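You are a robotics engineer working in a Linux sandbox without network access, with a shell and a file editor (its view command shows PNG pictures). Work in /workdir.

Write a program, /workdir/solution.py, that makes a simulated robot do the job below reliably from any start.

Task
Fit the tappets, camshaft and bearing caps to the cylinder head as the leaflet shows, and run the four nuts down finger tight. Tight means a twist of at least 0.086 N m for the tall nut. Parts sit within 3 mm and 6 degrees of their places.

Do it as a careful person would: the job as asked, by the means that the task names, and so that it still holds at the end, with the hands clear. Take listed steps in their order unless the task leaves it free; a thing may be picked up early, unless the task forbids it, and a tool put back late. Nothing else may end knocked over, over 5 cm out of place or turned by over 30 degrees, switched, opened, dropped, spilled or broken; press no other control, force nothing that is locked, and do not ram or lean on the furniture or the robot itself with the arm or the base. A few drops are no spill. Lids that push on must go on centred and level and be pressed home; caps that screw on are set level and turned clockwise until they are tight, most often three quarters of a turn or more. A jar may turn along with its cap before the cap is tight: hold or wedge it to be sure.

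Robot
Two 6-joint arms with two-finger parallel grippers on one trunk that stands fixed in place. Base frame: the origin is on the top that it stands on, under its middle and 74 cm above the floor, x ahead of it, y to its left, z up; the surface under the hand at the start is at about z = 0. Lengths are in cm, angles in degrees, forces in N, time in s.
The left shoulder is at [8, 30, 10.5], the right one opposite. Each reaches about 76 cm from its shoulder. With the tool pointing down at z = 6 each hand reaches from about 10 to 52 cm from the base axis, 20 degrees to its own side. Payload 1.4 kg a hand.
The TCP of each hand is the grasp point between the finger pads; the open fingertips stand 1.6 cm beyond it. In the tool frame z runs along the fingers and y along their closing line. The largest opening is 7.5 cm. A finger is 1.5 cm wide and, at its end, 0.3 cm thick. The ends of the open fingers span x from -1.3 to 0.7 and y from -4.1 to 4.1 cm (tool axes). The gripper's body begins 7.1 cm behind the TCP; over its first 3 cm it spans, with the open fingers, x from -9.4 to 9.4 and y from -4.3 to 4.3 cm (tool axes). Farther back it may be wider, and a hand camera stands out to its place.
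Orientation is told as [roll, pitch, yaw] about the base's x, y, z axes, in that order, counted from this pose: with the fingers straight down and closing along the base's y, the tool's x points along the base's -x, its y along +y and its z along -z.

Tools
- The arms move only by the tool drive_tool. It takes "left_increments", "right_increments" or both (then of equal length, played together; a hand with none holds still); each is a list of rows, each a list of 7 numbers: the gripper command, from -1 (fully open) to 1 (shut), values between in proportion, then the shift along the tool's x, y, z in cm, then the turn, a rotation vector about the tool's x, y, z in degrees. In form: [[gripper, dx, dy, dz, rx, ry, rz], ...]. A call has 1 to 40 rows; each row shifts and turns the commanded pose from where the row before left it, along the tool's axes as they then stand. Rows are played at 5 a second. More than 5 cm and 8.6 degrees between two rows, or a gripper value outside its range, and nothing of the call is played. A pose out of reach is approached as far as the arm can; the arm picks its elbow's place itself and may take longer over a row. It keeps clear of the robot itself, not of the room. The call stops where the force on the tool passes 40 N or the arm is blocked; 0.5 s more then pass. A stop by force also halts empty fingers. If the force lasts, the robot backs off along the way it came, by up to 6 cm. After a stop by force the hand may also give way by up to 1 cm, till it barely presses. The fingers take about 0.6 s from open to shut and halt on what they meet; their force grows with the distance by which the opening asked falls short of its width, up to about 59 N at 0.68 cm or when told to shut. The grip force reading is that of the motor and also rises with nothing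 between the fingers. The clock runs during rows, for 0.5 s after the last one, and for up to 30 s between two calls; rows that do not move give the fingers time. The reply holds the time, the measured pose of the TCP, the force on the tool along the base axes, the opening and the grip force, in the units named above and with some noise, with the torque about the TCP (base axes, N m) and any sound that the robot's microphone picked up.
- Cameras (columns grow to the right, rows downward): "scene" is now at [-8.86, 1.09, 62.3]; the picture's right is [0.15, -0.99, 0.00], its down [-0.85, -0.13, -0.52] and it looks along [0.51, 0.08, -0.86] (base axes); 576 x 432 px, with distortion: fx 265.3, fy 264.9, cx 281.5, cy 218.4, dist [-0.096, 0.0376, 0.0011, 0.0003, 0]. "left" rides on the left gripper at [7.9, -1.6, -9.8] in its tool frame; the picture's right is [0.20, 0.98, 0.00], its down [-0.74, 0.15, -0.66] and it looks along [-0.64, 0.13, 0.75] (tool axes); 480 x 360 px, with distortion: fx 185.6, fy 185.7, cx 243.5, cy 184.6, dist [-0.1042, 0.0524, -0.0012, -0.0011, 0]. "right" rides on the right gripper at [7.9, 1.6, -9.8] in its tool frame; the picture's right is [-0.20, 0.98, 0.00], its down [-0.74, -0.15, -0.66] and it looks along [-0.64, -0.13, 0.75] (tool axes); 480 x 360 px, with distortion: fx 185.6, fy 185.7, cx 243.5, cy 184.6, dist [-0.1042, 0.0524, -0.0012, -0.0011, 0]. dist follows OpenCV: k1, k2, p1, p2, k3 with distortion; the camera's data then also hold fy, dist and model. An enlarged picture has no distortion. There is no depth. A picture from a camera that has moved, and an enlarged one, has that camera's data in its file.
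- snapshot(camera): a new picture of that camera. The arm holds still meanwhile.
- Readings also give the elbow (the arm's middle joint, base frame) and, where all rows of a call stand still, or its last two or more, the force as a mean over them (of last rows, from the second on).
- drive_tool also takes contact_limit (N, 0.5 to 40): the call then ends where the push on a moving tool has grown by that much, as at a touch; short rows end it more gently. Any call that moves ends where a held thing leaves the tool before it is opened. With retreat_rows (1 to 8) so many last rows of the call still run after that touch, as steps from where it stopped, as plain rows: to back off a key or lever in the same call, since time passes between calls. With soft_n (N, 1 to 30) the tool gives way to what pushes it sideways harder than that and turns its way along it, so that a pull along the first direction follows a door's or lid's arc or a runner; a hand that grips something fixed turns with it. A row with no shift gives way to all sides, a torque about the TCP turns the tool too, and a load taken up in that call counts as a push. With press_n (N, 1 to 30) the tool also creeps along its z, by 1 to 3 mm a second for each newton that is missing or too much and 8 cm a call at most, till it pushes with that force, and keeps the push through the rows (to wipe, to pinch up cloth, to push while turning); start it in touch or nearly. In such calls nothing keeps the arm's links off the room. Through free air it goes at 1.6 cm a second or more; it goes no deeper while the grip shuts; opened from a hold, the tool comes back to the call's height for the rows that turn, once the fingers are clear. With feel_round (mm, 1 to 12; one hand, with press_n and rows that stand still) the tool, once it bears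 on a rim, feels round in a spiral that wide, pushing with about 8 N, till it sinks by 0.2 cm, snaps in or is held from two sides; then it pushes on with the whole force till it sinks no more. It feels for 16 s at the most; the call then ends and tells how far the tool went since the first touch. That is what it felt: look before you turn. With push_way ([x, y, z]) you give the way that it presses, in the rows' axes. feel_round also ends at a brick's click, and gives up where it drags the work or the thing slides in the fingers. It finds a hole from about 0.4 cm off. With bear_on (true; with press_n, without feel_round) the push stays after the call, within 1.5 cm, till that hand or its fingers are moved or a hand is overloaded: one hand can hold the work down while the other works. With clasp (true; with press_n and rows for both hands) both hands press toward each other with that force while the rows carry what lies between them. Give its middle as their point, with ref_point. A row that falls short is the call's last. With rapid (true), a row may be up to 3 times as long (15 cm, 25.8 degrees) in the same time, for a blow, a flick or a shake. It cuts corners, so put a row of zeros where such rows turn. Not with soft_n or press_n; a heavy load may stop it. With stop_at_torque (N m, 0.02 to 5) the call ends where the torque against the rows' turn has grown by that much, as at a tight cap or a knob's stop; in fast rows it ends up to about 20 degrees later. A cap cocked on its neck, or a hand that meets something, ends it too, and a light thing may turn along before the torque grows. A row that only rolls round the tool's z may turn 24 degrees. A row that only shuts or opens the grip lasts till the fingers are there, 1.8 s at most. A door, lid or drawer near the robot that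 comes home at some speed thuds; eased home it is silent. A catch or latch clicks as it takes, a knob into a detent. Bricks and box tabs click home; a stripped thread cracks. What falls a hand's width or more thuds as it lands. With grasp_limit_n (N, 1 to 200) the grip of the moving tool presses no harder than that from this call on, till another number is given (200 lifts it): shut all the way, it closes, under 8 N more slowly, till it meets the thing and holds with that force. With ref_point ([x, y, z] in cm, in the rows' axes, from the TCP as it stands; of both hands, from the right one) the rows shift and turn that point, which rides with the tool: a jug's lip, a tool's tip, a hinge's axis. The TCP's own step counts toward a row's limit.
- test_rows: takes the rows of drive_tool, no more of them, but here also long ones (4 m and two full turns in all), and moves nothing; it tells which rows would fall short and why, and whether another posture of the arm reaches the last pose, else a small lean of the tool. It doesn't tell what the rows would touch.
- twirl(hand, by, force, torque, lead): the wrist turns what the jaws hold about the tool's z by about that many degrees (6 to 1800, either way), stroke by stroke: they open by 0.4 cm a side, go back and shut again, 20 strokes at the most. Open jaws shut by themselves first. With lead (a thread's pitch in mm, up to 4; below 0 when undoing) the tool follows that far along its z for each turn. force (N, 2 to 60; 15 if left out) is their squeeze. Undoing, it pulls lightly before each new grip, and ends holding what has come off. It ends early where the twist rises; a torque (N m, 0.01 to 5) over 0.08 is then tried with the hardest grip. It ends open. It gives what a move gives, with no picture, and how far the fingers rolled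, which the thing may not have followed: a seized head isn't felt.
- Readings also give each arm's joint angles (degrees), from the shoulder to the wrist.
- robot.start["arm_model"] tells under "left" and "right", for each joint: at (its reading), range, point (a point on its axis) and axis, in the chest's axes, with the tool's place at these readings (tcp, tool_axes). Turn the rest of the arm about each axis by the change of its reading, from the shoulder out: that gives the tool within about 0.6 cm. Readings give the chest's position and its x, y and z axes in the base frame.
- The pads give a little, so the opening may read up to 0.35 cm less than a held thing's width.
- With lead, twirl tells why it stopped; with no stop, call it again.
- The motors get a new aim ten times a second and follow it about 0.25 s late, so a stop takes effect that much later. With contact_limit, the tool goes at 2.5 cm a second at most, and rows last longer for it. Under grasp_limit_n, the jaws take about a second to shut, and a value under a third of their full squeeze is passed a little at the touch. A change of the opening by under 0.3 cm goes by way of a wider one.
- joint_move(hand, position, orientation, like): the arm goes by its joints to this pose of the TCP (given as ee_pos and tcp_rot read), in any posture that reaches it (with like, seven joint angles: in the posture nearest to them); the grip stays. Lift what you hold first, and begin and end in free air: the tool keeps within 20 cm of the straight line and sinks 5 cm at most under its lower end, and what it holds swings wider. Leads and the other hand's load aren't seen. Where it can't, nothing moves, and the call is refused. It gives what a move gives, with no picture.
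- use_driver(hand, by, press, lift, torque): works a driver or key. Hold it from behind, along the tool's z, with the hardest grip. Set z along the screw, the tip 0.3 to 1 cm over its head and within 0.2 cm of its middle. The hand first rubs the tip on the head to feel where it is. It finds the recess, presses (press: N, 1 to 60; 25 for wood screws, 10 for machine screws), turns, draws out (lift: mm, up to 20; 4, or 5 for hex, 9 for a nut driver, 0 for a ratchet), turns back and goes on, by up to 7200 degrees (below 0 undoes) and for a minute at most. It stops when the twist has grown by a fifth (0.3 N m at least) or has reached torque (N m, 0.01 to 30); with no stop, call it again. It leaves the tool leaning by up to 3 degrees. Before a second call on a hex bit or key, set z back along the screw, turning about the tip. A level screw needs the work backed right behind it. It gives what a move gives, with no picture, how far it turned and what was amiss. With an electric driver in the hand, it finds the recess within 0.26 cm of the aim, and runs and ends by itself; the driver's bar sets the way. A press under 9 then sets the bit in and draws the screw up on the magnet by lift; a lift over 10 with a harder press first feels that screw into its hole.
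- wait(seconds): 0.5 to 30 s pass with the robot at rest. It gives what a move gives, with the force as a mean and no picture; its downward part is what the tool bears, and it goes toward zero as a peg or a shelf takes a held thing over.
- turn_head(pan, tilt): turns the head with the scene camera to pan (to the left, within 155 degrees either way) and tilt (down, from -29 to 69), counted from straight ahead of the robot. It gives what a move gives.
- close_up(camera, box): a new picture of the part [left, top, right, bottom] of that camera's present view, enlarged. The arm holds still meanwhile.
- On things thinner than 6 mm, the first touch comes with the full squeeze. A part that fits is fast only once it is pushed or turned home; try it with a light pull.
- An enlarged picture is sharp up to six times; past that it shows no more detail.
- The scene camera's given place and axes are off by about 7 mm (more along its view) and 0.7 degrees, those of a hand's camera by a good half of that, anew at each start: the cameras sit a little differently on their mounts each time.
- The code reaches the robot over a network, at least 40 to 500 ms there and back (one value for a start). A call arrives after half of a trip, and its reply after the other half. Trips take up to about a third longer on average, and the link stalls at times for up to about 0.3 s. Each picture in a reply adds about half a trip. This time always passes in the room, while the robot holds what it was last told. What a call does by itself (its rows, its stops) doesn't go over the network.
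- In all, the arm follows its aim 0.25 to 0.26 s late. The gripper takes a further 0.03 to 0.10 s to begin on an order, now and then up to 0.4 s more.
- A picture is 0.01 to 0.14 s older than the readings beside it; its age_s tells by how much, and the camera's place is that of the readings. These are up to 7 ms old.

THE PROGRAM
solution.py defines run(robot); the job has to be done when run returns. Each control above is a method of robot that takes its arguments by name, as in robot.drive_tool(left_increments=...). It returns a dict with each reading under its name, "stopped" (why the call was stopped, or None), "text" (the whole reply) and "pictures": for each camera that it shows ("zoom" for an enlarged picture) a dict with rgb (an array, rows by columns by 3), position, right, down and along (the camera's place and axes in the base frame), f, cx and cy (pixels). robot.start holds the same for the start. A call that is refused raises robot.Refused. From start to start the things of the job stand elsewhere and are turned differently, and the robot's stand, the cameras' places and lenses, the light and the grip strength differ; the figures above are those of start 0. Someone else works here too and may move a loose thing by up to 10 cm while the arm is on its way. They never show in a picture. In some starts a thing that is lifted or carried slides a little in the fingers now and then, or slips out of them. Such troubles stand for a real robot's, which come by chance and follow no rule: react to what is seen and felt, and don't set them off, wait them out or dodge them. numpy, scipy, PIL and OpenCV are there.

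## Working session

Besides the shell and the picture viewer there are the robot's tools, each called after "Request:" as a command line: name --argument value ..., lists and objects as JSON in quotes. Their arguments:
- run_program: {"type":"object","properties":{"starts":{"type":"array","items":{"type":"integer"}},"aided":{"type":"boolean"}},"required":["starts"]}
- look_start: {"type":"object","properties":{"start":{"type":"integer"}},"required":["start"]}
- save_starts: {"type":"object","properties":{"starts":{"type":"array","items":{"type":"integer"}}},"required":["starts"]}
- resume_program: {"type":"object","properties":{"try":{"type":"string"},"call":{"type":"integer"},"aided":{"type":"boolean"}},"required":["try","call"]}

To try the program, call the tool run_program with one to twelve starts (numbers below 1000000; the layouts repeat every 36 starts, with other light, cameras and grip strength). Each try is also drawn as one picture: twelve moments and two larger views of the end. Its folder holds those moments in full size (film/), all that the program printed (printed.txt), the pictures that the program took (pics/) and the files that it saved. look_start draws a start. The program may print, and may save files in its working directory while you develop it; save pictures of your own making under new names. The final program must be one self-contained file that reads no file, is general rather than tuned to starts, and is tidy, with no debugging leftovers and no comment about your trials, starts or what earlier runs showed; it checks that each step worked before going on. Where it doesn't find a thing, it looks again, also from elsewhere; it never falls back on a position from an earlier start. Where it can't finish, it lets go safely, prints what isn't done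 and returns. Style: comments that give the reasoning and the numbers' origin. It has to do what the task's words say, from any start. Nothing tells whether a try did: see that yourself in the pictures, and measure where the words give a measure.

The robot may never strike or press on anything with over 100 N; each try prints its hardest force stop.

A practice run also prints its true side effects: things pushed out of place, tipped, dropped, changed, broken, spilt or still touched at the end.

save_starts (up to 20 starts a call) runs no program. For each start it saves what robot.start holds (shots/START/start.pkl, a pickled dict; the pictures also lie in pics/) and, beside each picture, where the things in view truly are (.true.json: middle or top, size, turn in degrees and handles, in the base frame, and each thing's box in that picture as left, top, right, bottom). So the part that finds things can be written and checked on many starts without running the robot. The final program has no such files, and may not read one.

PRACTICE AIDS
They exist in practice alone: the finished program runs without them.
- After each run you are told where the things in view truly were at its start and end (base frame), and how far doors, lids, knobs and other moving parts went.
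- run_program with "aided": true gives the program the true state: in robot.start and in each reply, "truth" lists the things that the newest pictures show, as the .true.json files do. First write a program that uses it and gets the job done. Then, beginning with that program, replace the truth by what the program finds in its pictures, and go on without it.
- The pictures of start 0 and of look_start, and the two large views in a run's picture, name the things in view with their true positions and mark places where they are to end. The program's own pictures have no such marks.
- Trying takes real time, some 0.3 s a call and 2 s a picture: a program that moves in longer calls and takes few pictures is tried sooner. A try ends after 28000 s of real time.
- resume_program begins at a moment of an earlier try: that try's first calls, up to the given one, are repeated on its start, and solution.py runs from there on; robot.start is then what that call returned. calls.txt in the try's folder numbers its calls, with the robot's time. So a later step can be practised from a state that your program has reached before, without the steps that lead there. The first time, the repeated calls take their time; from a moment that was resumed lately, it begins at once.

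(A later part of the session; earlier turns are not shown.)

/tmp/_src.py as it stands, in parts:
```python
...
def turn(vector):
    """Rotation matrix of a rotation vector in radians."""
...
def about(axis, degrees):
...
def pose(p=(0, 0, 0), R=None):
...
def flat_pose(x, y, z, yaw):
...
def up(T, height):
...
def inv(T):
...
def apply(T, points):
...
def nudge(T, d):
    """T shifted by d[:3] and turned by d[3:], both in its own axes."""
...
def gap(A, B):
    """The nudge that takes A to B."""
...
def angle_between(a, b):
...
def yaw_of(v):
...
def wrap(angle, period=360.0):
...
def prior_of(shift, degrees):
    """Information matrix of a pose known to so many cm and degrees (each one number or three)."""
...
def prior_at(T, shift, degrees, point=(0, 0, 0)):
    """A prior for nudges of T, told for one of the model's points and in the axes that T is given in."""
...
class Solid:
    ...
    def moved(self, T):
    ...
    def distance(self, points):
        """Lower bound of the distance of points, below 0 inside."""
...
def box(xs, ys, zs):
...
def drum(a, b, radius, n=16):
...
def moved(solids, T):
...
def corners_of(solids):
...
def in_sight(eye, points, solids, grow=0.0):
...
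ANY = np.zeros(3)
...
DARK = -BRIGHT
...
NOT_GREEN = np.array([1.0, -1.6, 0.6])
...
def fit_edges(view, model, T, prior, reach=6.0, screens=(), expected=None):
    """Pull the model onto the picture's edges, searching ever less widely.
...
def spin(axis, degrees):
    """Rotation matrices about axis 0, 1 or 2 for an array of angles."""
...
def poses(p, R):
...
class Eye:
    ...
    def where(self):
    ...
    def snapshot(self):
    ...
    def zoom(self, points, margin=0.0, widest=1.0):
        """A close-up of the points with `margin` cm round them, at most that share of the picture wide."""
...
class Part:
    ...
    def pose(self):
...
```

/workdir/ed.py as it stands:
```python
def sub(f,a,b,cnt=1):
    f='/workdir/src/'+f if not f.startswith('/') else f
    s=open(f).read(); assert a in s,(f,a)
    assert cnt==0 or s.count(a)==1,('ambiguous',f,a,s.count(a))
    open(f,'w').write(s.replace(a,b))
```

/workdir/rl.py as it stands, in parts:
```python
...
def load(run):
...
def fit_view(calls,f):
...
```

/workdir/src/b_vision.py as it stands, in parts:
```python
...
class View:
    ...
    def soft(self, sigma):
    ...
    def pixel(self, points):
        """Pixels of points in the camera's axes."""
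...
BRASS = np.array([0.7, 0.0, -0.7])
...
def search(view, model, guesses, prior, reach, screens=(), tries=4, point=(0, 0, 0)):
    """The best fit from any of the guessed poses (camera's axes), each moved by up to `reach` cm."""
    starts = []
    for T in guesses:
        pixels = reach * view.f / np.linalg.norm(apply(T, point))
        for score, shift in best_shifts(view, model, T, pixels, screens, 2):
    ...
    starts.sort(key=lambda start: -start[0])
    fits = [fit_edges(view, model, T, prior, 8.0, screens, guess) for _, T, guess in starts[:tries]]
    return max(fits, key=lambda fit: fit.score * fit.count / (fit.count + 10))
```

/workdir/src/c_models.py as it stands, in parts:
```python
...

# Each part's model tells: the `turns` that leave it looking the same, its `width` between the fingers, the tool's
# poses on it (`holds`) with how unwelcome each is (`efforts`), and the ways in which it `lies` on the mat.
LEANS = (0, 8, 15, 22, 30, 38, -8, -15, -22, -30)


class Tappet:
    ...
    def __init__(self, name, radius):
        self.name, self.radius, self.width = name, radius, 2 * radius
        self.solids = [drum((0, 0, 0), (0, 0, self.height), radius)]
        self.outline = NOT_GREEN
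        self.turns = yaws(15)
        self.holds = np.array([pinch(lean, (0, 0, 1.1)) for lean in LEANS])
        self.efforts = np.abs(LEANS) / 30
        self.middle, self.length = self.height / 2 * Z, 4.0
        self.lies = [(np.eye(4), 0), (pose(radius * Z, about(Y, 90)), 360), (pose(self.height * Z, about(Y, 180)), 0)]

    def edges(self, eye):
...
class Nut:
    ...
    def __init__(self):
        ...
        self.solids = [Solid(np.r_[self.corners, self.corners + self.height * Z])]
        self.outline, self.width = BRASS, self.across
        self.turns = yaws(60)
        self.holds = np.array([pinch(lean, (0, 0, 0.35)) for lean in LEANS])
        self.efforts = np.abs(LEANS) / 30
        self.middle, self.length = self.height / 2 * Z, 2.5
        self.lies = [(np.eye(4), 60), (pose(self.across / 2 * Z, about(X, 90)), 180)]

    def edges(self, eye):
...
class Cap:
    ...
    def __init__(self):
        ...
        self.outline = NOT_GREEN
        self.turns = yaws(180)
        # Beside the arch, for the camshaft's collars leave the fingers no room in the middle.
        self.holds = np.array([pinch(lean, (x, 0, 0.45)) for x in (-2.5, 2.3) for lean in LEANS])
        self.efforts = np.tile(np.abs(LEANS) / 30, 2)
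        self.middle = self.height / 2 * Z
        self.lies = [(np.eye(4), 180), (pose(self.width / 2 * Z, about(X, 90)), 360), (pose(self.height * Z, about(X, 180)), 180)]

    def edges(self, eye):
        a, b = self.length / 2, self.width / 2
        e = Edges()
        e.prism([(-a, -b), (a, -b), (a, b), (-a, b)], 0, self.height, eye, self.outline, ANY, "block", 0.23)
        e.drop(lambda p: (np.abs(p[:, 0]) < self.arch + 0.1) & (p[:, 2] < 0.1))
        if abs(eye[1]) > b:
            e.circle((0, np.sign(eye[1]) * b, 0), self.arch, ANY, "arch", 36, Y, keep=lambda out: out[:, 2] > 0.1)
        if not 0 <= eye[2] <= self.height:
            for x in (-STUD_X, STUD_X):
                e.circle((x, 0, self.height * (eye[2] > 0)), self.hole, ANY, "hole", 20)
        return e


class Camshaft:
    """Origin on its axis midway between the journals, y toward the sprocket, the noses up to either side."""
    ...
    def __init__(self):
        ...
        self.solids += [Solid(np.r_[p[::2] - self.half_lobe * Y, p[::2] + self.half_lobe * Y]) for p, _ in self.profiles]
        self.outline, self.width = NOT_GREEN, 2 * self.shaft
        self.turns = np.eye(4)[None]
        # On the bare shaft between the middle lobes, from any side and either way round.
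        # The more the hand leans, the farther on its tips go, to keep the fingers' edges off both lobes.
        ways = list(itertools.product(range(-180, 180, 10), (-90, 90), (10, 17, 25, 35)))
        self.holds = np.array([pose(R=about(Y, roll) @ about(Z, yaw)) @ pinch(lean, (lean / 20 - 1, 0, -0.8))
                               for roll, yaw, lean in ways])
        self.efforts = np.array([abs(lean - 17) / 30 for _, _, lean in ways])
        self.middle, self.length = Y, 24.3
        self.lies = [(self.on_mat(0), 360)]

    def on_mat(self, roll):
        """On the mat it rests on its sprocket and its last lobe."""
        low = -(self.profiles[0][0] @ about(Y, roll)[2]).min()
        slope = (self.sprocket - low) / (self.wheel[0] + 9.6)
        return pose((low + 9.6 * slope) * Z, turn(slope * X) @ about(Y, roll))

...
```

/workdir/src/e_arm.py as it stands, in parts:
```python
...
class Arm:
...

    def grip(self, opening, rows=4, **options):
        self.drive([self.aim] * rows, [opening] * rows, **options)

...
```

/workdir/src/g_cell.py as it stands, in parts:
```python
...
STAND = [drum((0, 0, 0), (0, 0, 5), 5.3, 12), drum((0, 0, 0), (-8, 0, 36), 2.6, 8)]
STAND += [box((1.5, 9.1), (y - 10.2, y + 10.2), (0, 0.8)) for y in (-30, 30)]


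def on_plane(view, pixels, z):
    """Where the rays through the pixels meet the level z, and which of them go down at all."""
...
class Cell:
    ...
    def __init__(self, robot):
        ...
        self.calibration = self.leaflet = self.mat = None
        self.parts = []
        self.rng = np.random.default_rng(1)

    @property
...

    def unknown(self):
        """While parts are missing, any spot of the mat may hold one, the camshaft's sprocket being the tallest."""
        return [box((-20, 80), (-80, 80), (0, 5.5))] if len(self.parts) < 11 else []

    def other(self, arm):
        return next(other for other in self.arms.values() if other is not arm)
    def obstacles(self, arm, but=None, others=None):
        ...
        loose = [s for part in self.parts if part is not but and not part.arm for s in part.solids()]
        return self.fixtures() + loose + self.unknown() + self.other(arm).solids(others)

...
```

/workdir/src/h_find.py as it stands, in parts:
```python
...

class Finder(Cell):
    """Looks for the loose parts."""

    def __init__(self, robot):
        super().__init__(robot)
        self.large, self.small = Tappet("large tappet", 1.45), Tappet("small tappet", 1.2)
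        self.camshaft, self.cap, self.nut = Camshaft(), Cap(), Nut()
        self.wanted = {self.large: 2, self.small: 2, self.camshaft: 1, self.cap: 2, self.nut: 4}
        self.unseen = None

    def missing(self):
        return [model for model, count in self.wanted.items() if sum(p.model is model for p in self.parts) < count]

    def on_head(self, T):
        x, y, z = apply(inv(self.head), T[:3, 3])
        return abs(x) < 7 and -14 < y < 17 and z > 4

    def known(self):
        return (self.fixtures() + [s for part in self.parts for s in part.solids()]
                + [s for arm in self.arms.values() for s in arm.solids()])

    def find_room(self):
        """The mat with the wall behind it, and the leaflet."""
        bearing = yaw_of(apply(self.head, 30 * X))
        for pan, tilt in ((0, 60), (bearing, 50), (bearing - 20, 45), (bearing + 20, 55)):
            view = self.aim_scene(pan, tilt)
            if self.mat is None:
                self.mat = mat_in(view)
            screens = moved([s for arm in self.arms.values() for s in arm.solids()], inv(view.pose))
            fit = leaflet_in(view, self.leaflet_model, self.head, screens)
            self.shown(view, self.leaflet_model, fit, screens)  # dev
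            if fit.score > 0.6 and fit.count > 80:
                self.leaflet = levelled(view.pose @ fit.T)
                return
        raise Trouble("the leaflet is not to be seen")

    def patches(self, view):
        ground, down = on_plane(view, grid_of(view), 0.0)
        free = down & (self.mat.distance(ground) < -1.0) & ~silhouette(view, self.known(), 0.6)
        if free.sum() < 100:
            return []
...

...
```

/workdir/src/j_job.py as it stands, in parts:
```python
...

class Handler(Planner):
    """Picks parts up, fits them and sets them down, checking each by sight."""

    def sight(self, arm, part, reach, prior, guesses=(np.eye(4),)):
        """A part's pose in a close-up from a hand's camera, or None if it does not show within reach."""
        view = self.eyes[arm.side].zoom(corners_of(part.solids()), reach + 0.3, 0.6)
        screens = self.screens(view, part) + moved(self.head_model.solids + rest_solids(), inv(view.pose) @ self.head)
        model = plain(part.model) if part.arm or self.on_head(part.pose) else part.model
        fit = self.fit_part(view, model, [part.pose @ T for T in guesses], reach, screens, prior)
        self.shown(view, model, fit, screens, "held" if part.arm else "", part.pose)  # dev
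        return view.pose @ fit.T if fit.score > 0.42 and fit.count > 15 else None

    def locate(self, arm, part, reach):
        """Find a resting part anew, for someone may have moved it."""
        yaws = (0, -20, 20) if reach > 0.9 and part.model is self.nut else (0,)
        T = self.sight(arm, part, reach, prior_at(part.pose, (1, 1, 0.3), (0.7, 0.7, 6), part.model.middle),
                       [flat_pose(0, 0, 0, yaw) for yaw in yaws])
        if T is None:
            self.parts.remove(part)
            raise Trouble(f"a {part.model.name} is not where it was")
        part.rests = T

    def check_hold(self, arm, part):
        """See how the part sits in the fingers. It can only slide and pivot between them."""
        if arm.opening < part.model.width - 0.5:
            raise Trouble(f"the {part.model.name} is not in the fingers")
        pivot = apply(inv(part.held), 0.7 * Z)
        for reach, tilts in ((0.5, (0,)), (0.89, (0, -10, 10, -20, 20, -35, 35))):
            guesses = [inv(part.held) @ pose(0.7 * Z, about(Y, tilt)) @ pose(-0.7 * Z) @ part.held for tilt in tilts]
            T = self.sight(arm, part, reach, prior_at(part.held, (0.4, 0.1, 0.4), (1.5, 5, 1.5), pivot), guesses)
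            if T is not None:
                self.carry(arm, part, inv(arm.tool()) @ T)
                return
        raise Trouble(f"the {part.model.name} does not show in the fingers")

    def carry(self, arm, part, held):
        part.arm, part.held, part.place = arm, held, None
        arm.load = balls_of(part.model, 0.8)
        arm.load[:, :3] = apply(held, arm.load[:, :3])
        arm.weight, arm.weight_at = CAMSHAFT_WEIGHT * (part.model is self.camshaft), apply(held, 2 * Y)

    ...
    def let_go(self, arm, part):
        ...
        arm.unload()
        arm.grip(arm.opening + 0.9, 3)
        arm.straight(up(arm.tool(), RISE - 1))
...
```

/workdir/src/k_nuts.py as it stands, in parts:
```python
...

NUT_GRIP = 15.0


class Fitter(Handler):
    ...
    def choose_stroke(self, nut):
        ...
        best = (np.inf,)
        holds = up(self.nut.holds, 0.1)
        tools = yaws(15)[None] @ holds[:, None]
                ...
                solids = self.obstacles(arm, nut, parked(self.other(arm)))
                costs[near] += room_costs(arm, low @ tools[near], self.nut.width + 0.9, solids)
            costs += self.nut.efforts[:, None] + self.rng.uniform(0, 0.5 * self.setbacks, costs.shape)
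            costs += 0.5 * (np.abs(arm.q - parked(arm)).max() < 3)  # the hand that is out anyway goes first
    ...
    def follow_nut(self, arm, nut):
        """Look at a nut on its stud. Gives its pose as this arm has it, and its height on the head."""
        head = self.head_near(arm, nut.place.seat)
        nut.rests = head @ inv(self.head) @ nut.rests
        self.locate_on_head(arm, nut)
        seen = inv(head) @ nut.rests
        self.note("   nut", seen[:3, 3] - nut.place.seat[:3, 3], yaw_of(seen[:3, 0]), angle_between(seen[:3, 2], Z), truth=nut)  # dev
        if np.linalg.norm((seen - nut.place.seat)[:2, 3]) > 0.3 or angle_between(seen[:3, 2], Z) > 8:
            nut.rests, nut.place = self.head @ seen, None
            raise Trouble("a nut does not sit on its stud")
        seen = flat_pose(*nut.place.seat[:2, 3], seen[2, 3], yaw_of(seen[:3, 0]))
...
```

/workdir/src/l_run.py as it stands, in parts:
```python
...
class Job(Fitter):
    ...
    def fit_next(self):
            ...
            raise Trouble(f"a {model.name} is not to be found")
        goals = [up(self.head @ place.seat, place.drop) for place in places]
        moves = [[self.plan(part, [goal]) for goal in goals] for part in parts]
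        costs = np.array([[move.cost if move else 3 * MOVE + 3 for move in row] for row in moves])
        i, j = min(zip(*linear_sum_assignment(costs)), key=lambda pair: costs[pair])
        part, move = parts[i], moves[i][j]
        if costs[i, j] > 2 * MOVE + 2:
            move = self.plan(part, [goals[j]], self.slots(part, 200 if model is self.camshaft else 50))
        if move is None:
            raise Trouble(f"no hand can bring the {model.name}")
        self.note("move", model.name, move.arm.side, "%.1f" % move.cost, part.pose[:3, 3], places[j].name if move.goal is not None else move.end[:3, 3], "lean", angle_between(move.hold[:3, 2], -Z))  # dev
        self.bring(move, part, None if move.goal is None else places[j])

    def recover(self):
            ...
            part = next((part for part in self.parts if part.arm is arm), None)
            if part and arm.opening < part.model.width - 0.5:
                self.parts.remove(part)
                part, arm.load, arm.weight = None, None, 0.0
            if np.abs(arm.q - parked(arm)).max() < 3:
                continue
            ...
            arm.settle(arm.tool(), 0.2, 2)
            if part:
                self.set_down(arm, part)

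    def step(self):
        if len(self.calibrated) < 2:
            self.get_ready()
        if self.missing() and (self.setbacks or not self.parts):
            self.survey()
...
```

View /workdir/v/a.png

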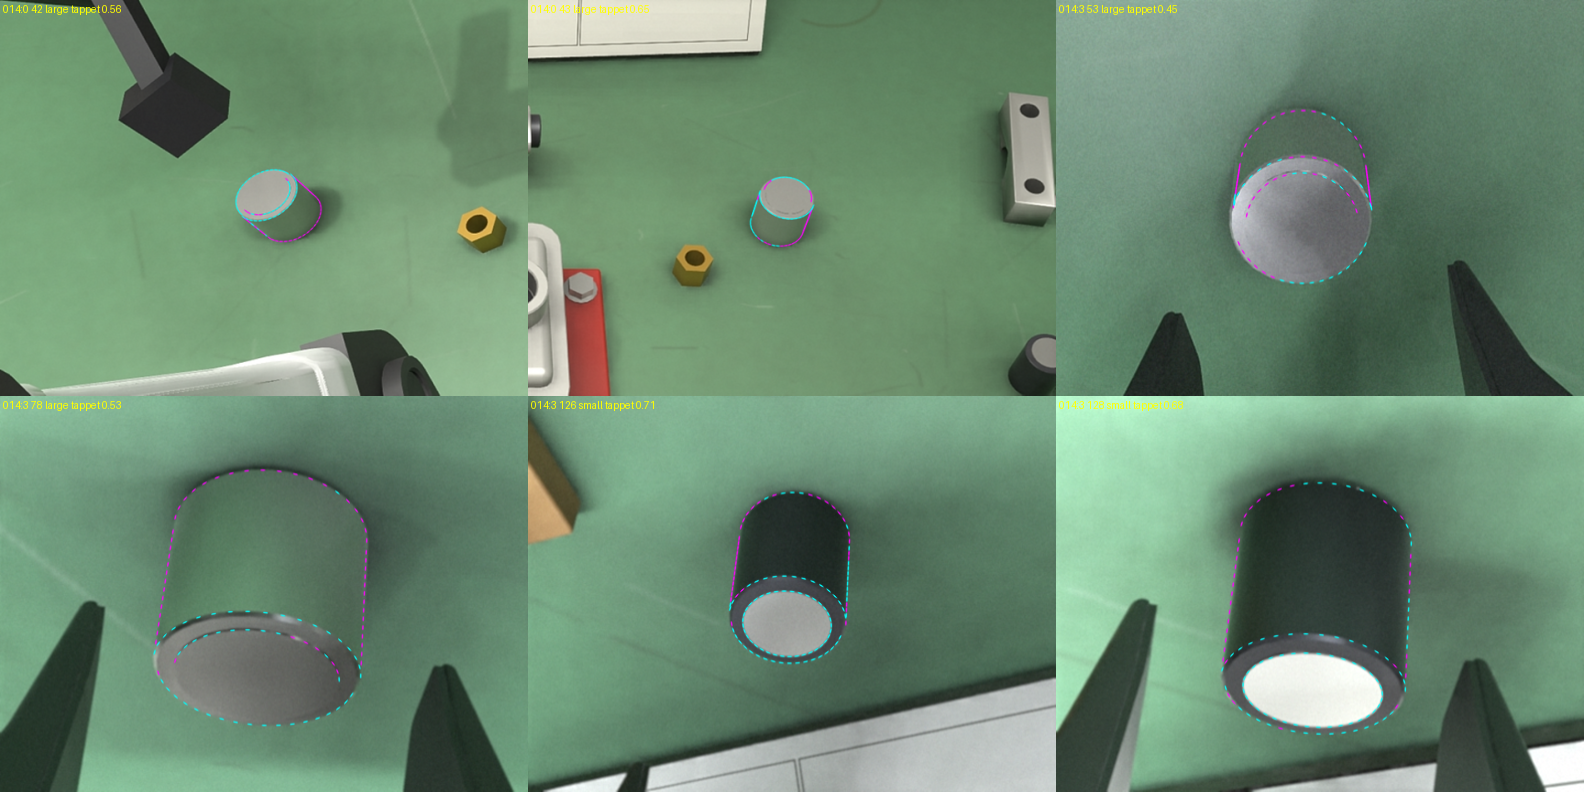

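```bash
cd /workdir; python3 rl.py 014:10 39 42 43 46 57 59
```

```text
(no output)
```

View /workdir/v/a.png

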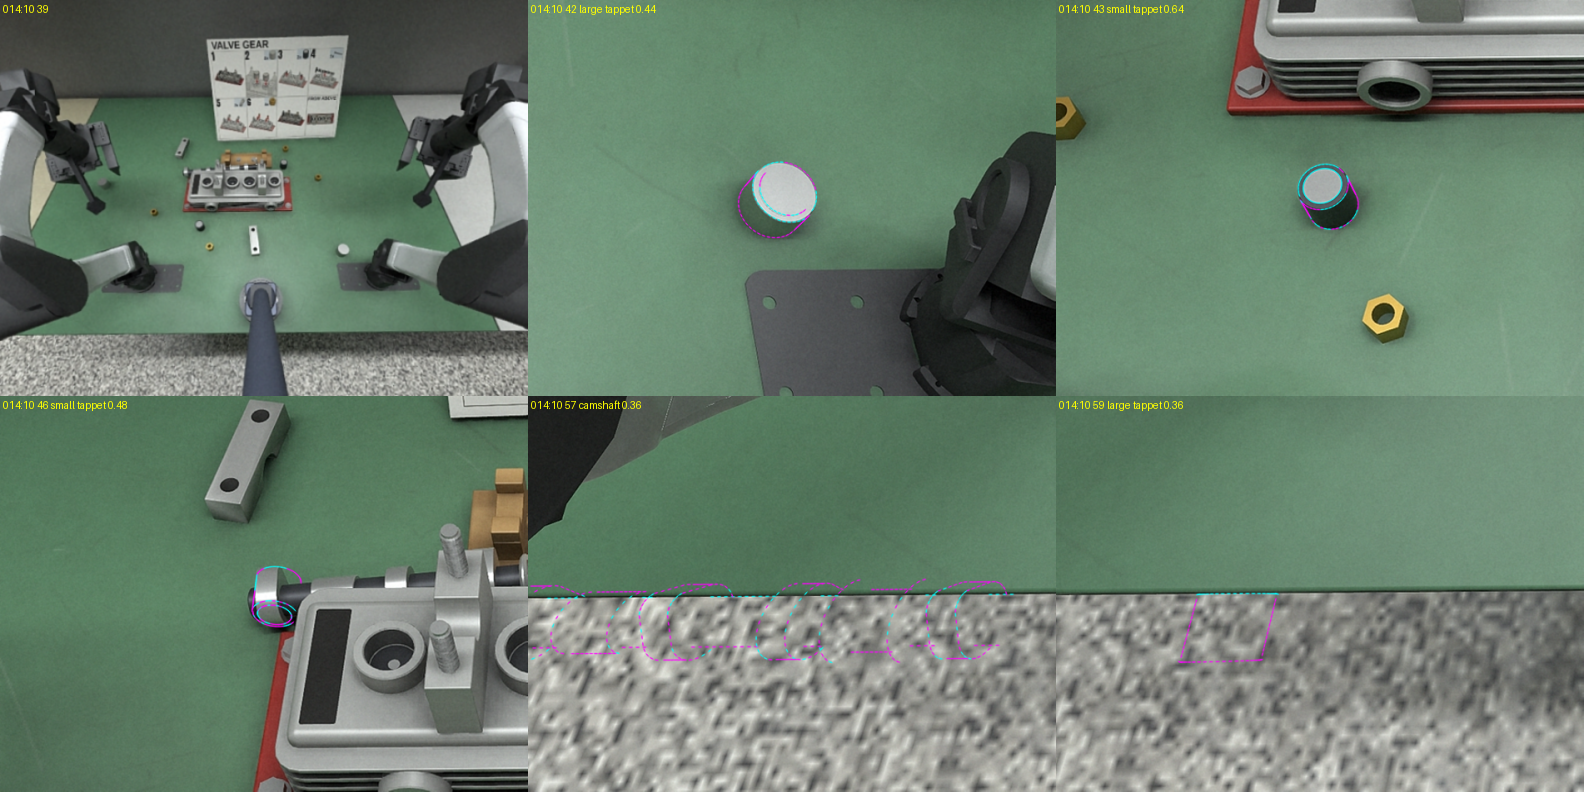

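```bash
cd /workdir; cat > t17.py <<'E'
from rl import *
rows=[]
for run,ns in (('014:0',(42,43,44,45)),('014:10',(42,43,48,50,46,56,58)),('014:3',(147,53,78,126))):
    calls,fits=load(run)
    for n in ns:
        F=[f for f in fits if f['n']==n and 'tappet' in f['name']]
        out=[]
        for f in F:
            v,m,s=fit_view(calls,f); r=[]
            for kind in (NOT_GREEN,ANY,DARK):
                m2=copy.copy(m); m2.outline=kind
                g=fit_edges(v,m2,f['T'],prior_at(v.pose@f['T'],(2,2,0.15),(0.5,0.5,10),m.middle),5,s); r.append('%.2f'%g.score)
            out.append(f['name'][0]+f['note'][5:6]+' '+'/'.join(r))
        print(run,n,' | '.join(out))
E
python3 t17.py; python3 rl.py raw x1.0 014:3 147
```

```text
014:0 42 l0 0.56/0.79/0.43 | s0 0.28/0.38/0.22 | l1 0.41/0.71/0.26 | s1 0.33/0.35/0.10 | l2 0.45/0.73/0.40 | s2 0.29/0.41/0.31
014:0 43 l0 0.66/0.74/0.30 | s0 0.38/0.42/0.21 | l1 0.60/0.65/0.32 | s1 0.32/0.38/0.08 | l2 0.66/0.75/0.26 | s2 0.41/0.48/0.18
014:0 44 l0 0.39/0.51/0.51 | s0 0.80/0.93/0.93
014:0 45 l0 0.40/0.48/0.48 | s0 0.86/0.95/0.95
014:10 42 l0 0.45/0.66/0.47 | s0 0.27/0.31/0.24 | l1 0.30/0.43/0.36 | s1 0.35/0.40/0.26 | l2 0.43/0.60/0.41 | s2 0.30/0.37/0.23
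014:10 43 l0 0.31/0.50/0.48 | s0 0.64/0.89/0.89 | l1 0.26/0.41/0.40 | s1 0.42/0.57/0.57 | l2 0.33/0.48/0.47 | s2 0.48/0.83/0.77
014:10 48 l0 0.43/0.54/0.53 | s0 0.79/0.94/0.94
014:10 50 l0 0.74/0.84/0.50 | l1 0.63/0.76/0.50 | l2 0.73/0.85/0.47
014:10 46 l0 0.44/0.50/0.47 | s0 0.38/0.48/0.33 | l1 0.40/0.51/0.41 | s1 0.48/0.55/0.44 | l2 0.38/0.50/0.40 | s2 0.43/0.57/0.28
014:10 56 l0 0.46/0.67/0.47 | l1 0.30/0.47/0.36 | l2 0.43/0.60/0.43
014:10 58 l0 0.41/0.48/0.45 | l1 0.45/0.55/0.41 | l2 0.44/0.51/0.45
014:3 147 s0 0.41/0.48/0.46 | s1 0.79/0.87/0.87
014:3 53 l 0.44/0.53/0.28
014:3 78 l 0.53/0.81/0.49
014:3 126 s 0.72/0.88/0.88
```

View /workdir/v/a.png

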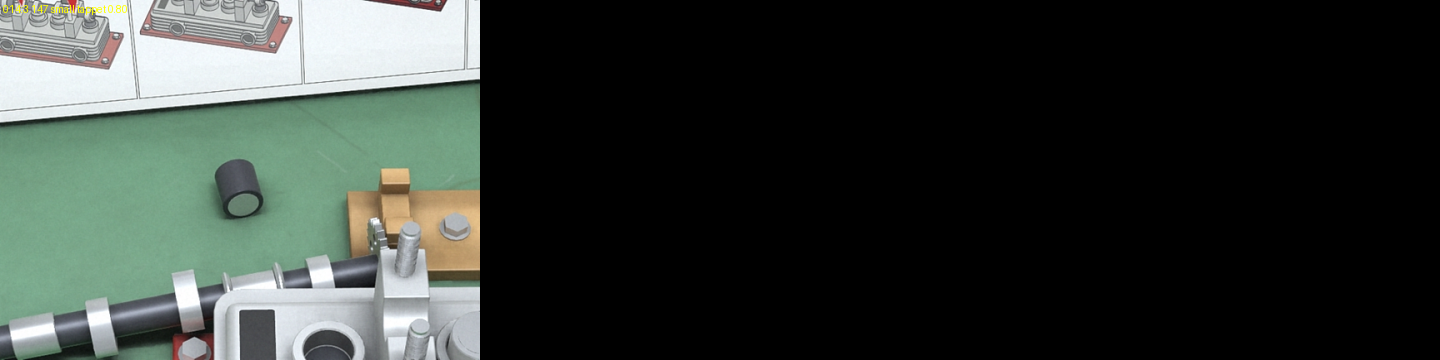

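```bash
cd /workdir; python3 - <<'E'
from ed import sub
import re
f='c_models.py'
sub(f,'''# Each part's model tells: the `turns` that leave it looking the same, its `width` between the fingers, the tool's
# poses on it (`holds`) with how unwelcome each is (`efforts`), and the ways in which it `lies` on the mat.
LEANS = (0, 8, 15, 22, 30, 38, -8, -15, -22, -30)
''','''class Grips:
    """The tool's poses on a part (`holds`), how unwelcome each is, the part's `width` between the fingers,
    and the `turns` of the part that give as good a hold again."""

    def __init__(self, holds, efforts, width, turns):
        self.holds, self.efforts = np.array(holds), np.broadcast_to(efforts, len(holds))
        self.width, self.turns = width, turns


def grips_from_above(points, width, turns, lie=np.eye(4)):
    """The hand leans as far as the gripper's body (one way) and its camera (the other) stay off the mat."""
    leans = (0, 8, 15, 22, 30, 38, -8, -15, -22, -30)
    return Grips([inv(lie) @ pinch(lean, point) for point in points for lean in leans],
                 np.tile(np.abs(leans) / 30, len(points)), width, turns)


def grips_all_round(middle, width, turns):
    """Across a round part, from any side. The hand can't swing through a full right angle near the mat, so a part
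    is let go while still tilted, by less than would tip it back (42 degrees for the small tappet)."""
    return Grips([pose(middle, about(Y, angle)) @ pinch(0, -0.3 * Z) for angle in range(-180, 180, 6)], 0.0, width, turns)


def on_floor(model, R):
    """A model turned by R, with its lowest point on the mat."""
    return pose(-(corners_of(model.solids) @ R.T)[:, 2].min() * Z, R)


# A part's model also has `lies`: its resting poses on the mat, upright first, each with the yaw after which it
# repeats. Its `righting` gives, for a pose other than upright, the grips to use, the poses in which to let it go
# (with the lie that it then falls into), and lies in which it may wait between two moves.
''')
sub(f,'''        self.name, self.radius, self.width = name, radius, 2 * radius
        self.solids = [drum((0, 0, 0), (0, 0, self.height), radius)]
        self.outline = NOT_GREEN
        self.turns = yaws(15)
        self.holds = np.array([pinch(lean, (0, 0, 1.1)) for lean in LEANS])
        self.efforts = np.abs(LEANS) / 30
        self.middle, self.length = self.height / 2 * Z, 4.0
        self.lies = [(np.eye(4), 0), (pose(radius * Z, about(Y, 90)), 360), (pose(self.height * Z, about(Y, 180)), 0)]
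''','''        self.name, self.radius = name, radius
        self.solids = [drum((0, 0, 0), (0, 0, self.height), radius)]
        self.outline = ANY  # its polished side mirrors the mat
        self.middle, self.length = self.height / 2 * Z, 4.0
        self.grips = grips_from_above([(0, 0, 1.1)], 2 * radius, yaws(15))
        self.lies = [(np.eye(4), 0), (on_floor(self, about(Y, 90)), 360), (on_floor(self, about(Y, 180)), 0)]

    def righting(self, T):
        ends = [(on_floor(self, about(Y, tilt)), np.eye(4)) for tilt in (0, 10, 18, 26)]
        return grips_all_round(self.middle, 2 * self.radius, yaws(15)), ends, [self.lies[1][0]]
''')
sub(f,'''        self.outline, self.width = BRASS, self.across
        self.turns = yaws(60)
        self.holds = np.array([pinch(lean, (0, 0, 0.35)) for lean in LEANS])
        self.efforts = np.abs(LEANS) / 30
        self.middle, self.length = self.height / 2 * Z, 2.5
        self.lies = [(np.eye(4), 60), (pose(self.across / 2 * Z, about(X, 90)), 180)]
''','''        self.outline = BRASS
        self.middle, self.length = self.height / 2 * Z, 2.5
        self.grips = grips_from_above([(0, 0, 0.35)], self.across, yaws(60))
        self.lies = [(np.eye(4), 60), (on_floor(self, about(X, 90)), 180)]

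    def righting(self, T):
        """On its side it shows its corners to the fingers. Either face may come up."""
        ends = [(on_floor(self, about(Y, flip + tilt)), np.eye(4)) for flip in (0, 180) for tilt in (0, 10, 18, 26)]
        return grips_all_round(self.middle, self.across + 0.15, yaws(30)), ends, [self.lies[1][0]]
''')
sub(f,'''        self.turns = yaws(180)
        # Beside the arch, for the camshaft's collars leave the fingers no room in the middle.
        self.holds = np.array([pinch(lean, (x, 0, 0.45)) for x in (-2.5, 2.3) for lean in LEANS])
        self.efforts = np.tile(np.abs(LEANS) / 30, 2)
        self.middle = self.height / 2 * Z
        self.lies = [(np.eye(4), 180), (pose(self.width / 2 * Z, about(X, 90)), 360), (pose(self.height * Z, about(X, 180)), 180)]
''','''        self.middle = self.height / 2 * Z
        # Beside the arch, for the camshaft's collars leave the fingers no room in the middle.
        self.grips = grips_from_above([(-2.5, 0, 0.45), (2.3, 0, 0.45)], self.width, yaws(180))
        self.lies = [(np.eye(4), 180), (on_floor(self, about(X, 90)), 360), (on_floor(self, about(X, 180)), 180)]

    def righting(self, T):
        """Too long to be gripped by its ends, it is rolled sideways past its tipping point, a face at a time."""
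        roll = 90 * round(np.degrees(np.arctan2(T[2, 1], T[2, 2])) / 90)
        lie, on_side = on_floor(self, about(X, roll)), roll % 180 != 0
        lie = pose(-apply(lie, self.middle) * [1, 1, 0]) @ lie
        grips = [grips_from_above([(x, 0, 0.9) for x in (-1.8, 1.8)], self.height if on_side else self.width,
                                  None, flat_pose(0, 0, 0, yaw) @ lie) for yaw in (0, 180)]
        grips = Grips(np.concatenate([g.holds for g in grips]), np.tile(grips[0].efforts, 2), grips[0].width, np.eye(4)[None])
        steps = [-np.sign(roll) * 53] if on_side else [-61, 61] if roll else [0]
        return grips, [(on_floor(self, about(X, roll + step)), on_floor(self, about(X, roll + 90 * np.sign(step))))
                       for step in steps], [lie]
''')
sub(f,'''        self.outline, self.width = NOT_GREEN, 2 * self.shaft
        self.turns = np.eye(4)[None]
''','''        self.outline = NOT_GREEN
''')
sub(f,'''        self.holds = np.array([pose(R=about(Y, roll) @ about(Z, yaw)) @ pinch(lean, (lean / 20 - 1, 0, -0.8))
                               for roll, yaw, lean in ways])
        self.efforts = np.array([abs(lean - 17) / 30 for _, _, lean in ways])
''','''        holds = [pose(R=about(Y, roll) @ about(Z, yaw)) @ pinch(lean, (lean / 20 - 1, 0, -0.8)) for roll, yaw, lean in ways]
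        self.grips = Grips(holds, [abs(lean - 17) / 30 for _, _, lean in ways], 2 * self.shaft, np.eye(4)[None])
''')
sub(f,'''        self.lies = [(self.on_mat(0), 360)]
''','''        self.lies = [(self.on_mat(0), 360)]

    def righting(self, T):
        """It stays put in any roll that has the round back of its last lobe on the mat."""
        lies = [self.on_mat(roll) for roll in range(-50, 91, 20)]
        return self.grips, [(lie, lie) for lie in lies], lies
''')
f='g_cell.py'
sub(f,'''    def unknown(self):
        """While parts are missing, any spot of the mat may hold one, the camshaft's sprocket being the tallest."""
        return [box((-20, 80), (-80, 80), (0, 5.5))] if len(self.parts) < 11 else []

''','')
sub(f,"self.fixtures() + loose + self.unknown() +","self.fixtures() + loose + self.unknown +")
sub(f,'''        self.parts = []
''','''        self.parts = []
        self.unknown = ANY_PART
''')
sub(f,'''for y in (-30, 30)]
''','''for y in (-30, 30)]
# Until the parts are found, any spot of the mat may hold one, the camshaft's sprocket being the tallest.
ANY_PART = [box((-20, 80), (-80, 80), (0, 5.5))]
''')
f='e_arm.py'
sub(f,'''    def grip(self, opening''','''    def lower(self, T):
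        """Push down to the height of T. Where friction or a rim holds the tool back, the command goes on by up to
        7 mm, which is about 6 N. Tells how far above T the tool has stayed."""
        for most in (np.inf, 0.35, 0.35):
            above = self.tool()[2, 3] - T[2, 3]
            if above > 0.15:
                self.push(up(T, above), up(T, above - min(above, most)), 0.3)
        return self.tool()[2, 3] - T[2, 3]

    def grip(self, opening''')

s=open('src/h_find.py').read()
a=s.index('class Finder(Cell):')
s=s[:a]+'''class Finder(Cell):
    """Looks for the loose parts."""

    def __init__(self, robot):
        super().__init__(robot)
        self.large, self.small = Tappet("large tappet", 1.45), Tappet("small tappet", 1.2)
        self.camshaft, self.cap, self.nut = Camshaft(), Cap(), Nut()
        self.wanted = {self.large: 2, self.small: 2, self.camshaft: 1, self.cap: 2, self.nut: 4}
        self.dropped = set()  # the kinds of part that may lie in any way
        self.unseen = None

    def missing(self):
        return [model for model, count in self.wanted.items() if sum(p.model is model for p in self.parts) < count]

    def on_head(self, T):
        x, y, z = apply(inv(self.head), T[:3, 3])
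        return abs(x) < 7 and -14 < y < 17 and z > 4

    def known(self, view):
        """All that a view should show, apart from the camera's own housing."""
        solids = self.fixtures() + [s for part in self.parts for s in part.solids()]
        return solids + [s for arm in self.arms.values() for s in arm.solids() if s.distance(view.pose[:3, 3]) > 1]

    def find_room(self):
        """The mat with the wall behind it, and the leaflet."""
        bearing = yaw_of(apply(self.head, 30 * X))
        for pan, tilt in ((0, 60), (bearing, 50), (bearing - 20, 45), (bearing + 20, 55)):
            view = self.aim_scene(pan, tilt)
            if self.mat is None:
                self.mat = mat_in(view)
            screens = moved([s for arm in self.arms.values() for s in arm.solids()], inv(view.pose))
            fit = leaflet_in(view, self.leaflet_model, self.head, screens)
            self.shown(view, self.leaflet_model, fit, screens)  # dev
            if fit.score > 0.6 and fit.count > 80:
                self.leaflet = levelled(view.pose @ fit.T)
                return
        raise Trouble("the leaflet is not to be seen")

    def strange(self, view):
        """For each pixel 1 where bare mat should show and does not, -1 where it does, and 0 elsewhere."""
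        ground, down = on_plane(view, grid_of(view), 0.0)
        free = down & (self.mat.distance(ground) < -2.5) & ~silhouette(view, self.known(view), 0.6)
        if free.sum() < 100:
            return np.zeros(free.shape, int)
        green, light = greenness(view), view.soft(0.8)[..., 1]
        strange = (green < np.median(green[free]) - 0.15) | (light < 0.3 * np.median(light[free]))
        return np.where(cv2.morphologyEx(strange.astype(np.uint8), cv2.MORPH_CLOSE, np.ones((3, 3))), 1, -1) * free

    def patches(self, view):
        count, labels, stats, _ = cv2.connectedComponentsWithStats((self.strange(view) > 0).astype(np.uint8))
        found = [Patch(view, labels == i) for i in range(1, count) if stats[i, cv2.CC_STAT_AREA] > 5]
        return sorted((patch for patch in found if patch.area > 0.6), key=lambda patch: -patch.area)

    def fit_part(self, view, model, guesses, reach, screens, prior=None, tries=3):
        """The best fit from guesses in base axes. Without a prior the part is taken to lie level as guessed."""
        def level(T):
            return prior_at(view.pose @ T, (2, 2, 0.15), (0.5, 0.5, 10), model.middle)

        fit = search(view, model, [inv(view.pose) @ T for T in guesses], level if prior is None else prior,
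                     reach, screens, tries, model.middle)
        if model.name == "camshaft" and fit.score > 0.3 and reach > 0.9:
            # Only the lobes show how it is rolled, so try it all round.
            rolled = [fit.T @ pose(R=about(Y, roll)) for roll in range(0, 360, 30)]
            fits = [fit_edges(view, model, T, prior_of(0.3, (1, 15, 2)), 5.0, screens) for T in rolled]
            fit = max(fits, key=lambda fit: fit.score)
        return fit

    def lies_at(self, model, rank, spot, yaw=None):
        """Guesses for a part in one of its lies; `yaw` is the direction of its length, if that is known."""
        lie, period = model.lies[rank]
        yaws = range(0, max(period, 1), 15) if yaw is None else \\
            [yaw + flip + off for flip in range(0, period, 180) for off in (0, -6, 6, -14, 14)]
        return [lying(model, lie, yaw, spot) for yaw in yaws]

    def identify(self, view, patch):
        """The small part that explains the patch, if any. It stands upright unless it clearly does not."""
        screens = moved(self.known(view), inv(view.pose))
        models = [m for m in self.missing() if (m is self.nut) == (patch.brass > 0.4) or patch.length > 5]
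        best = (0.0, None, None)
        for rank in range(3):
            for model in models:
                likely = rank == 0 or model in self.dropped
                if model is self.camshaft or rank >= len(model.lies) or (not likely and best[0] > 0.6):
                    continue
                guesses = self.lies_at(model, rank, patch.middle, patch.yaw if min(model.length, patch.length) > 5 else None)
                fit = self.fit_part(view, model, guesses, 1.0 + 0.5 * min(abs(model.length - patch.length), 8), screens)
                T = view.pose @ fit.T
                covered = (silhouette(view, moved(model.solids, T), 0.2) & patch.mask).sum() / patch.mask.sum()
                merit = fit.score * fit.count / (fit.count + 8) * min(1.0, 0.75 + covered / 2) * (covered > 0.1)
                merit -= 0.1 * (not likely)
                self.shown(view, model, fit, screens, f"rank {rank} merit {merit:.2f} covered {covered:.2f}")  # dev
                if merit > best[0]:
                    best = (merit, model, T)
        return Part(*best[1:]) if best[0] > 0.55 else None

    def find_camshaft(self, view, patches):
        """Much of it may be hidden: try every way that it could lie through a patch without crossing bare mat."""
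        strange = self.strange(view)
        strange[cv2.dilate((strange > 0).astype(np.uint8), np.ones((3, 3))) > 0] = 1
        yaws = np.arange(0, 180, 4.0)
        ways = spin(2, yaws)[:, None, :, 1]
        spots = np.array([patch.middle for patch in patches[:8]])
        spots += (view.pose[:3, 3] - spots) * 0.8 / (view.pose[2, 3] - 1.2)  # its axis is about 2 cm up
        middles = spots[:, None, None] + ways * np.arange(-12, 12.5)[:, None]
        points = middles[..., None, :] + ways[..., None, :] * np.linspace(-11.5, 11.5, 24)[:, None]
        pixels = np.rint(view.pixel(apply(inv(view.pose), points))).astype(int)
        u, v = np.moveaxis(np.clip(pixels, 0, view.size - 1), -1, 0)
        seen = strange[v, u] * view.inside(pixels)
        merit = (seen > 0).sum(-1) - 2 * (seen < 0).sum(-1) + 4 * np.minimum(clearance(points, 1.1, self.fixtures()), 0)
        for _ in range(2):
            best = np.unravel_index(merit.argmax(), merit.shape)
            if merit[best] < 2:
                return
            spot, yaw = middles[best], yaws[best[1]]
            merit[(np.linalg.norm(middles - spot, axis=-1) < 5) & (np.abs(wrap(yaws - yaw, 180)) < 15)[:, None]] = 0
            if self.check_camshaft(view.eye, self.lies_at(self.camshaft, 0, spot, yaw), 3.0):
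                return

    def check_camshaft(self, eye, guesses, reach, prior=None):
        view = eye.zoom(apply(guesses[0], corners_of(self.camshaft.solids)), 1 + reach)
        screens = moved(self.known(view), inv(view.pose))
        fit = self.fit_part(view, self.camshaft, guesses, reach, screens, prior, 6)
        self.shown(view, self.camshaft, fit, screens)  # dev
        if fit.score > 0.55 and fit.count > 80:
            self.parts.append(Part(self.camshaft, view.pose @ fit.T))
        return self.camshaft not in self.missing()

    def scan(self, eye):
        """Take a picture, and a close-up of each patch in it."""
        view = eye.snapshot()
        hidden = silhouette(view, self.known(view), 1.5)
        q = apply(inv(view.pose), self.unseen)
        u, v = np.clip(np.rint(view.pixel(q)).astype(int), 0, view.size - 1).T
        self.unseen = self.unseen[hidden[v, u] | (q[:, 2] < 2) | ~view.inside(view.pixel(q), 10)]
        patches = self.patches(view)
        if self.camshaft in self.missing() and patches and patches[0].length > 11:
            self.find_camshaft(view, patches)
        for patch in self.patches(view)[:20]:
            if self.missing() in ([], [self.camshaft]) or silhouette(view, self.known(view), 0.6)[patch.mask].mean() > 0.8:
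                continue
            close = eye.zoom(patch.points, 3.0)
            for _ in range(3):  # parts that lie close together make one patch
                near = [p for p in self.patches(close) if np.linalg.norm(p.middle - patch.middle) < 1.5 + patch.length / 2]
                part = self.identify(close, near[0]) if near else None
                if part is None:
                    break
                self.parts.append(part)
        if self.camshaft in self.missing() and self.patches(view):
            self.find_camshaft(view, self.patches(view))

    def viewpoint(self, arm):
        """A free posture whose camera sees the most of the unseen mat, and how much that is."""
        n, rng, eye = 600, self.rng, self.eyes[arm.side]
        points = self.unseen[rng.integers(len(self.unseen), size=n)] + rng.uniform((-12, -12, 10), (8, 12, 26), (n, 3))
        q = arm.posture(tool_poses(arm, points, rng.uniform(-10, 50, n), rng.normal(0, 12, n), rng.uniform(-110, 110, n)))
        q = np.r_[q[arm.chain.room(q) > 3][:100], [parked(arm)]]
        q = q[arm.gaps(q, self.obstacles(arm)) > 2.5]
        screens, seen = self.fixtures() + self.other(arm).solids(), []
        for camera in arm.tool(q) @ arm.mount:
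            pixels, shown = eye.pixels(self.unseen, camera)
            shown &= (np.abs(pixels / eye.size - (0.5, 0.27)) < (0.4, 0.21)).all(1)  # the fingers fill the lower half
            shown &= np.linalg.norm(self.unseen - camera[:3, 3], axis=1) < 50
            seen.append(in_sight(camera[:3, 3], self.unseen[shown], screens, 0.7).sum())
        return (max(seen), q[np.argmax(seen)]) if seen else (0, None)

    def survey(self):
        """Find the parts on the mat anew: from the pole, then with the hands wherever that can't see."""
        for arm in self.arms.values():
            self.park(arm)
        self.parts, self.unknown = [part for part in self.parts if self.on_head(part.pose)], ANY_PART
        cells = np.array([(x, y, 1.0) for x in np.arange(-15, 75, 2.0) for y in np.arange(-70, 71, 2.0)])
        reach = np.min([np.linalg.norm(cells - arm.chain.base, axis=1) for arm in self.arms.values()], axis=0)
        cells = cells[(self.mat.distance(cells) < -3) & (reach > 7) & (reach < 60)]
        self.unseen = cells[clearance(cells[:, None], 0.0, self.fixtures(), -9) > 0.7]
        self.aim_scene(0)
        if self.camshaft in self.missing():
            rest = self.head @ REST
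            self.check_camshaft(self.eyes["scene"], [rest, rest @ flat_pose(0, 0, 0, 180)], 1.0, prior_of(0.3, 1))
        self.scan(self.eyes["scene"])
        if self.missing():
            for arm in self.arms.values():
                self.park(arm, -15)
            self.scan(self.eyes["scene"])
            for arm in self.arms.values():
                self.park(arm)
        for _ in range(10):
            if not self.missing() or not len(self.unseen):
                break
            (count, q), arm = max(((self.viewpoint(arm), arm) for arm in self.arms.values()), key=lambda v: v[0][0])
            self.note("viewpoint", arm.side, count, len(self.unseen), [m.name for m in self.missing()])  # dev
            if count and arm.route(q, self.obstacles(arm), 2.5):
                arm.travel(q, self.obstacles(arm), 2.5)
                self.scan(self.eyes[arm.side])
                self.park(arm)
        self.unknown = []
'''
open('src/h_find.py','w').write(s)
f='b_vision.py'
sub(f,'''    """The best fit from any of the guessed poses (camera's axes), each moved by up to `reach` cm."""''','''    """The best fit from any of the guessed poses (camera's axes), each moved by up to `reach` cm.

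    The prior may be a function of the guess.
    """''')
sub(f,'''    fits = [fit_edges(view, model, T, prior, 8.0, screens, guess) for _, T, guess in starts[:tries]]''','''    fits = [fit_edges(view, model, T, prior(guess) if callable(prior) else prior, 8.0, screens, guess)
            for _, T, guess in starts[:tries]]''')
E
cat > src/i_plan.py <<'E'


# ---------------------------------------------------------------- planning which hand takes what where

RISE = 4.0  # a hand comes down onto a part and leaves it straight, over this height
MOVE = 3.0  # the cost of setting a part down and taking it up again, against 0.2 to 1.5 for an awkward posture
WIDE, NARROW = 1.6, 0.8  # by how much the fingers open beyond a part: with room to spare, and without


def reach_costs(arm, tools):
    """What tool poses cost by how near the joints come to their limits; endless where the arm can't get.

    Near full stretch the joints' friction moves the tool the most, so that costs too.
    """
    q = arm.posture(np.array([tools, up(tools, RISE)]))
    room = arm.chain.room(q).min(0)
    stretch = np.clip(70 - q[0, ..., 2], 0, None) / 50
    return np.where(room > 2, 3 / np.maximum(room, 2) + np.abs(q[0, ..., 5]) / 150 + stretch, np.inf)


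def room_costs(arm, tools, opening, solids, slack=0.0):
    """What tool poses cost by how near the hand comes to other things on its way down."""
    costs = np.zeros(len(tools))
    for height in (0, RISE / 4, RISE / 2, RISE):
        for some in np.array_split(np.flatnonzero(costs < np.inf), 1 + len(tools) // 300):
            if len(some):
                gaps = arm.gaps(arm.posture(up(tools[some], height)), solids, opening, tips=0.8) + slack
                costs[some] = np.maximum(costs[some], np.where(gaps > 0.1, 0.15 / np.clip(gaps, 0.1, 1), np.inf))
    return costs


class Move:
    """An arm takes a part with the tool at `grasp` in the part's axes, and the closing fingers square it up to
    `hold`. It is brought to `end`, which is goal number `goal` or, if that is None, a stop on the way."""

    def __init__(self, cost, arm, grasp, hold, opening, end, goal):
        self.cost, self.arm, self.grasp, self.hold, self.opening = cost, arm, grasp, hold, opening
        self.end, self.goal = end, goal


class Planner(Finder):
    """Chooses holds, and stops on the mat where one hold or one arm can't do the whole way."""

    def __init__(self, robot):
        super().__init__(robot)
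        self.setbacks = 0  # of the step in hand; each makes the choice more random, so that it doesn't repeat itself

    def slots(self, part, count, lies):
        """Random free spots on the mat that the pole's camera sees: the part's poses there, and which lie each has."""
        model, n, rng = part.model, 6 * count, self.rng
        spots, kinds = rng.uniform((8, -45, 0), (50, 45, 0), (n, 3)), rng.integers(len(lies), size=n)
        slots = np.array([lying(model, lies[kind], rng.uniform(0, 360), spot) for spot, kind in zip(spots, kinds)])
        balls = balls_of(model, 1.5)[:, :3] @ slots[:, :3, :3].transpose(0, 2, 1) + slots[:, None, :3, 3]
        solids = self.fixtures() + [s for other in self.parts if other is not part for s in other.solids()]
        solids += [s for arm in self.arms.values() for s in arm.solids(parked(arm))]
        free = (clearance(balls, 0.0, solids, -9) > 2.5) & (self.mat.distance(balls).max(1) < -8)
        free &= in_sight(self.eyes["scene"].where()[:3, 3], spots + Z, solids)
        return slots[free][:count], kinds[free][:count]

    def skews(self, part, count):
        """Poses a little off the part's own: it is light, and gives way as the fingers close on it."""
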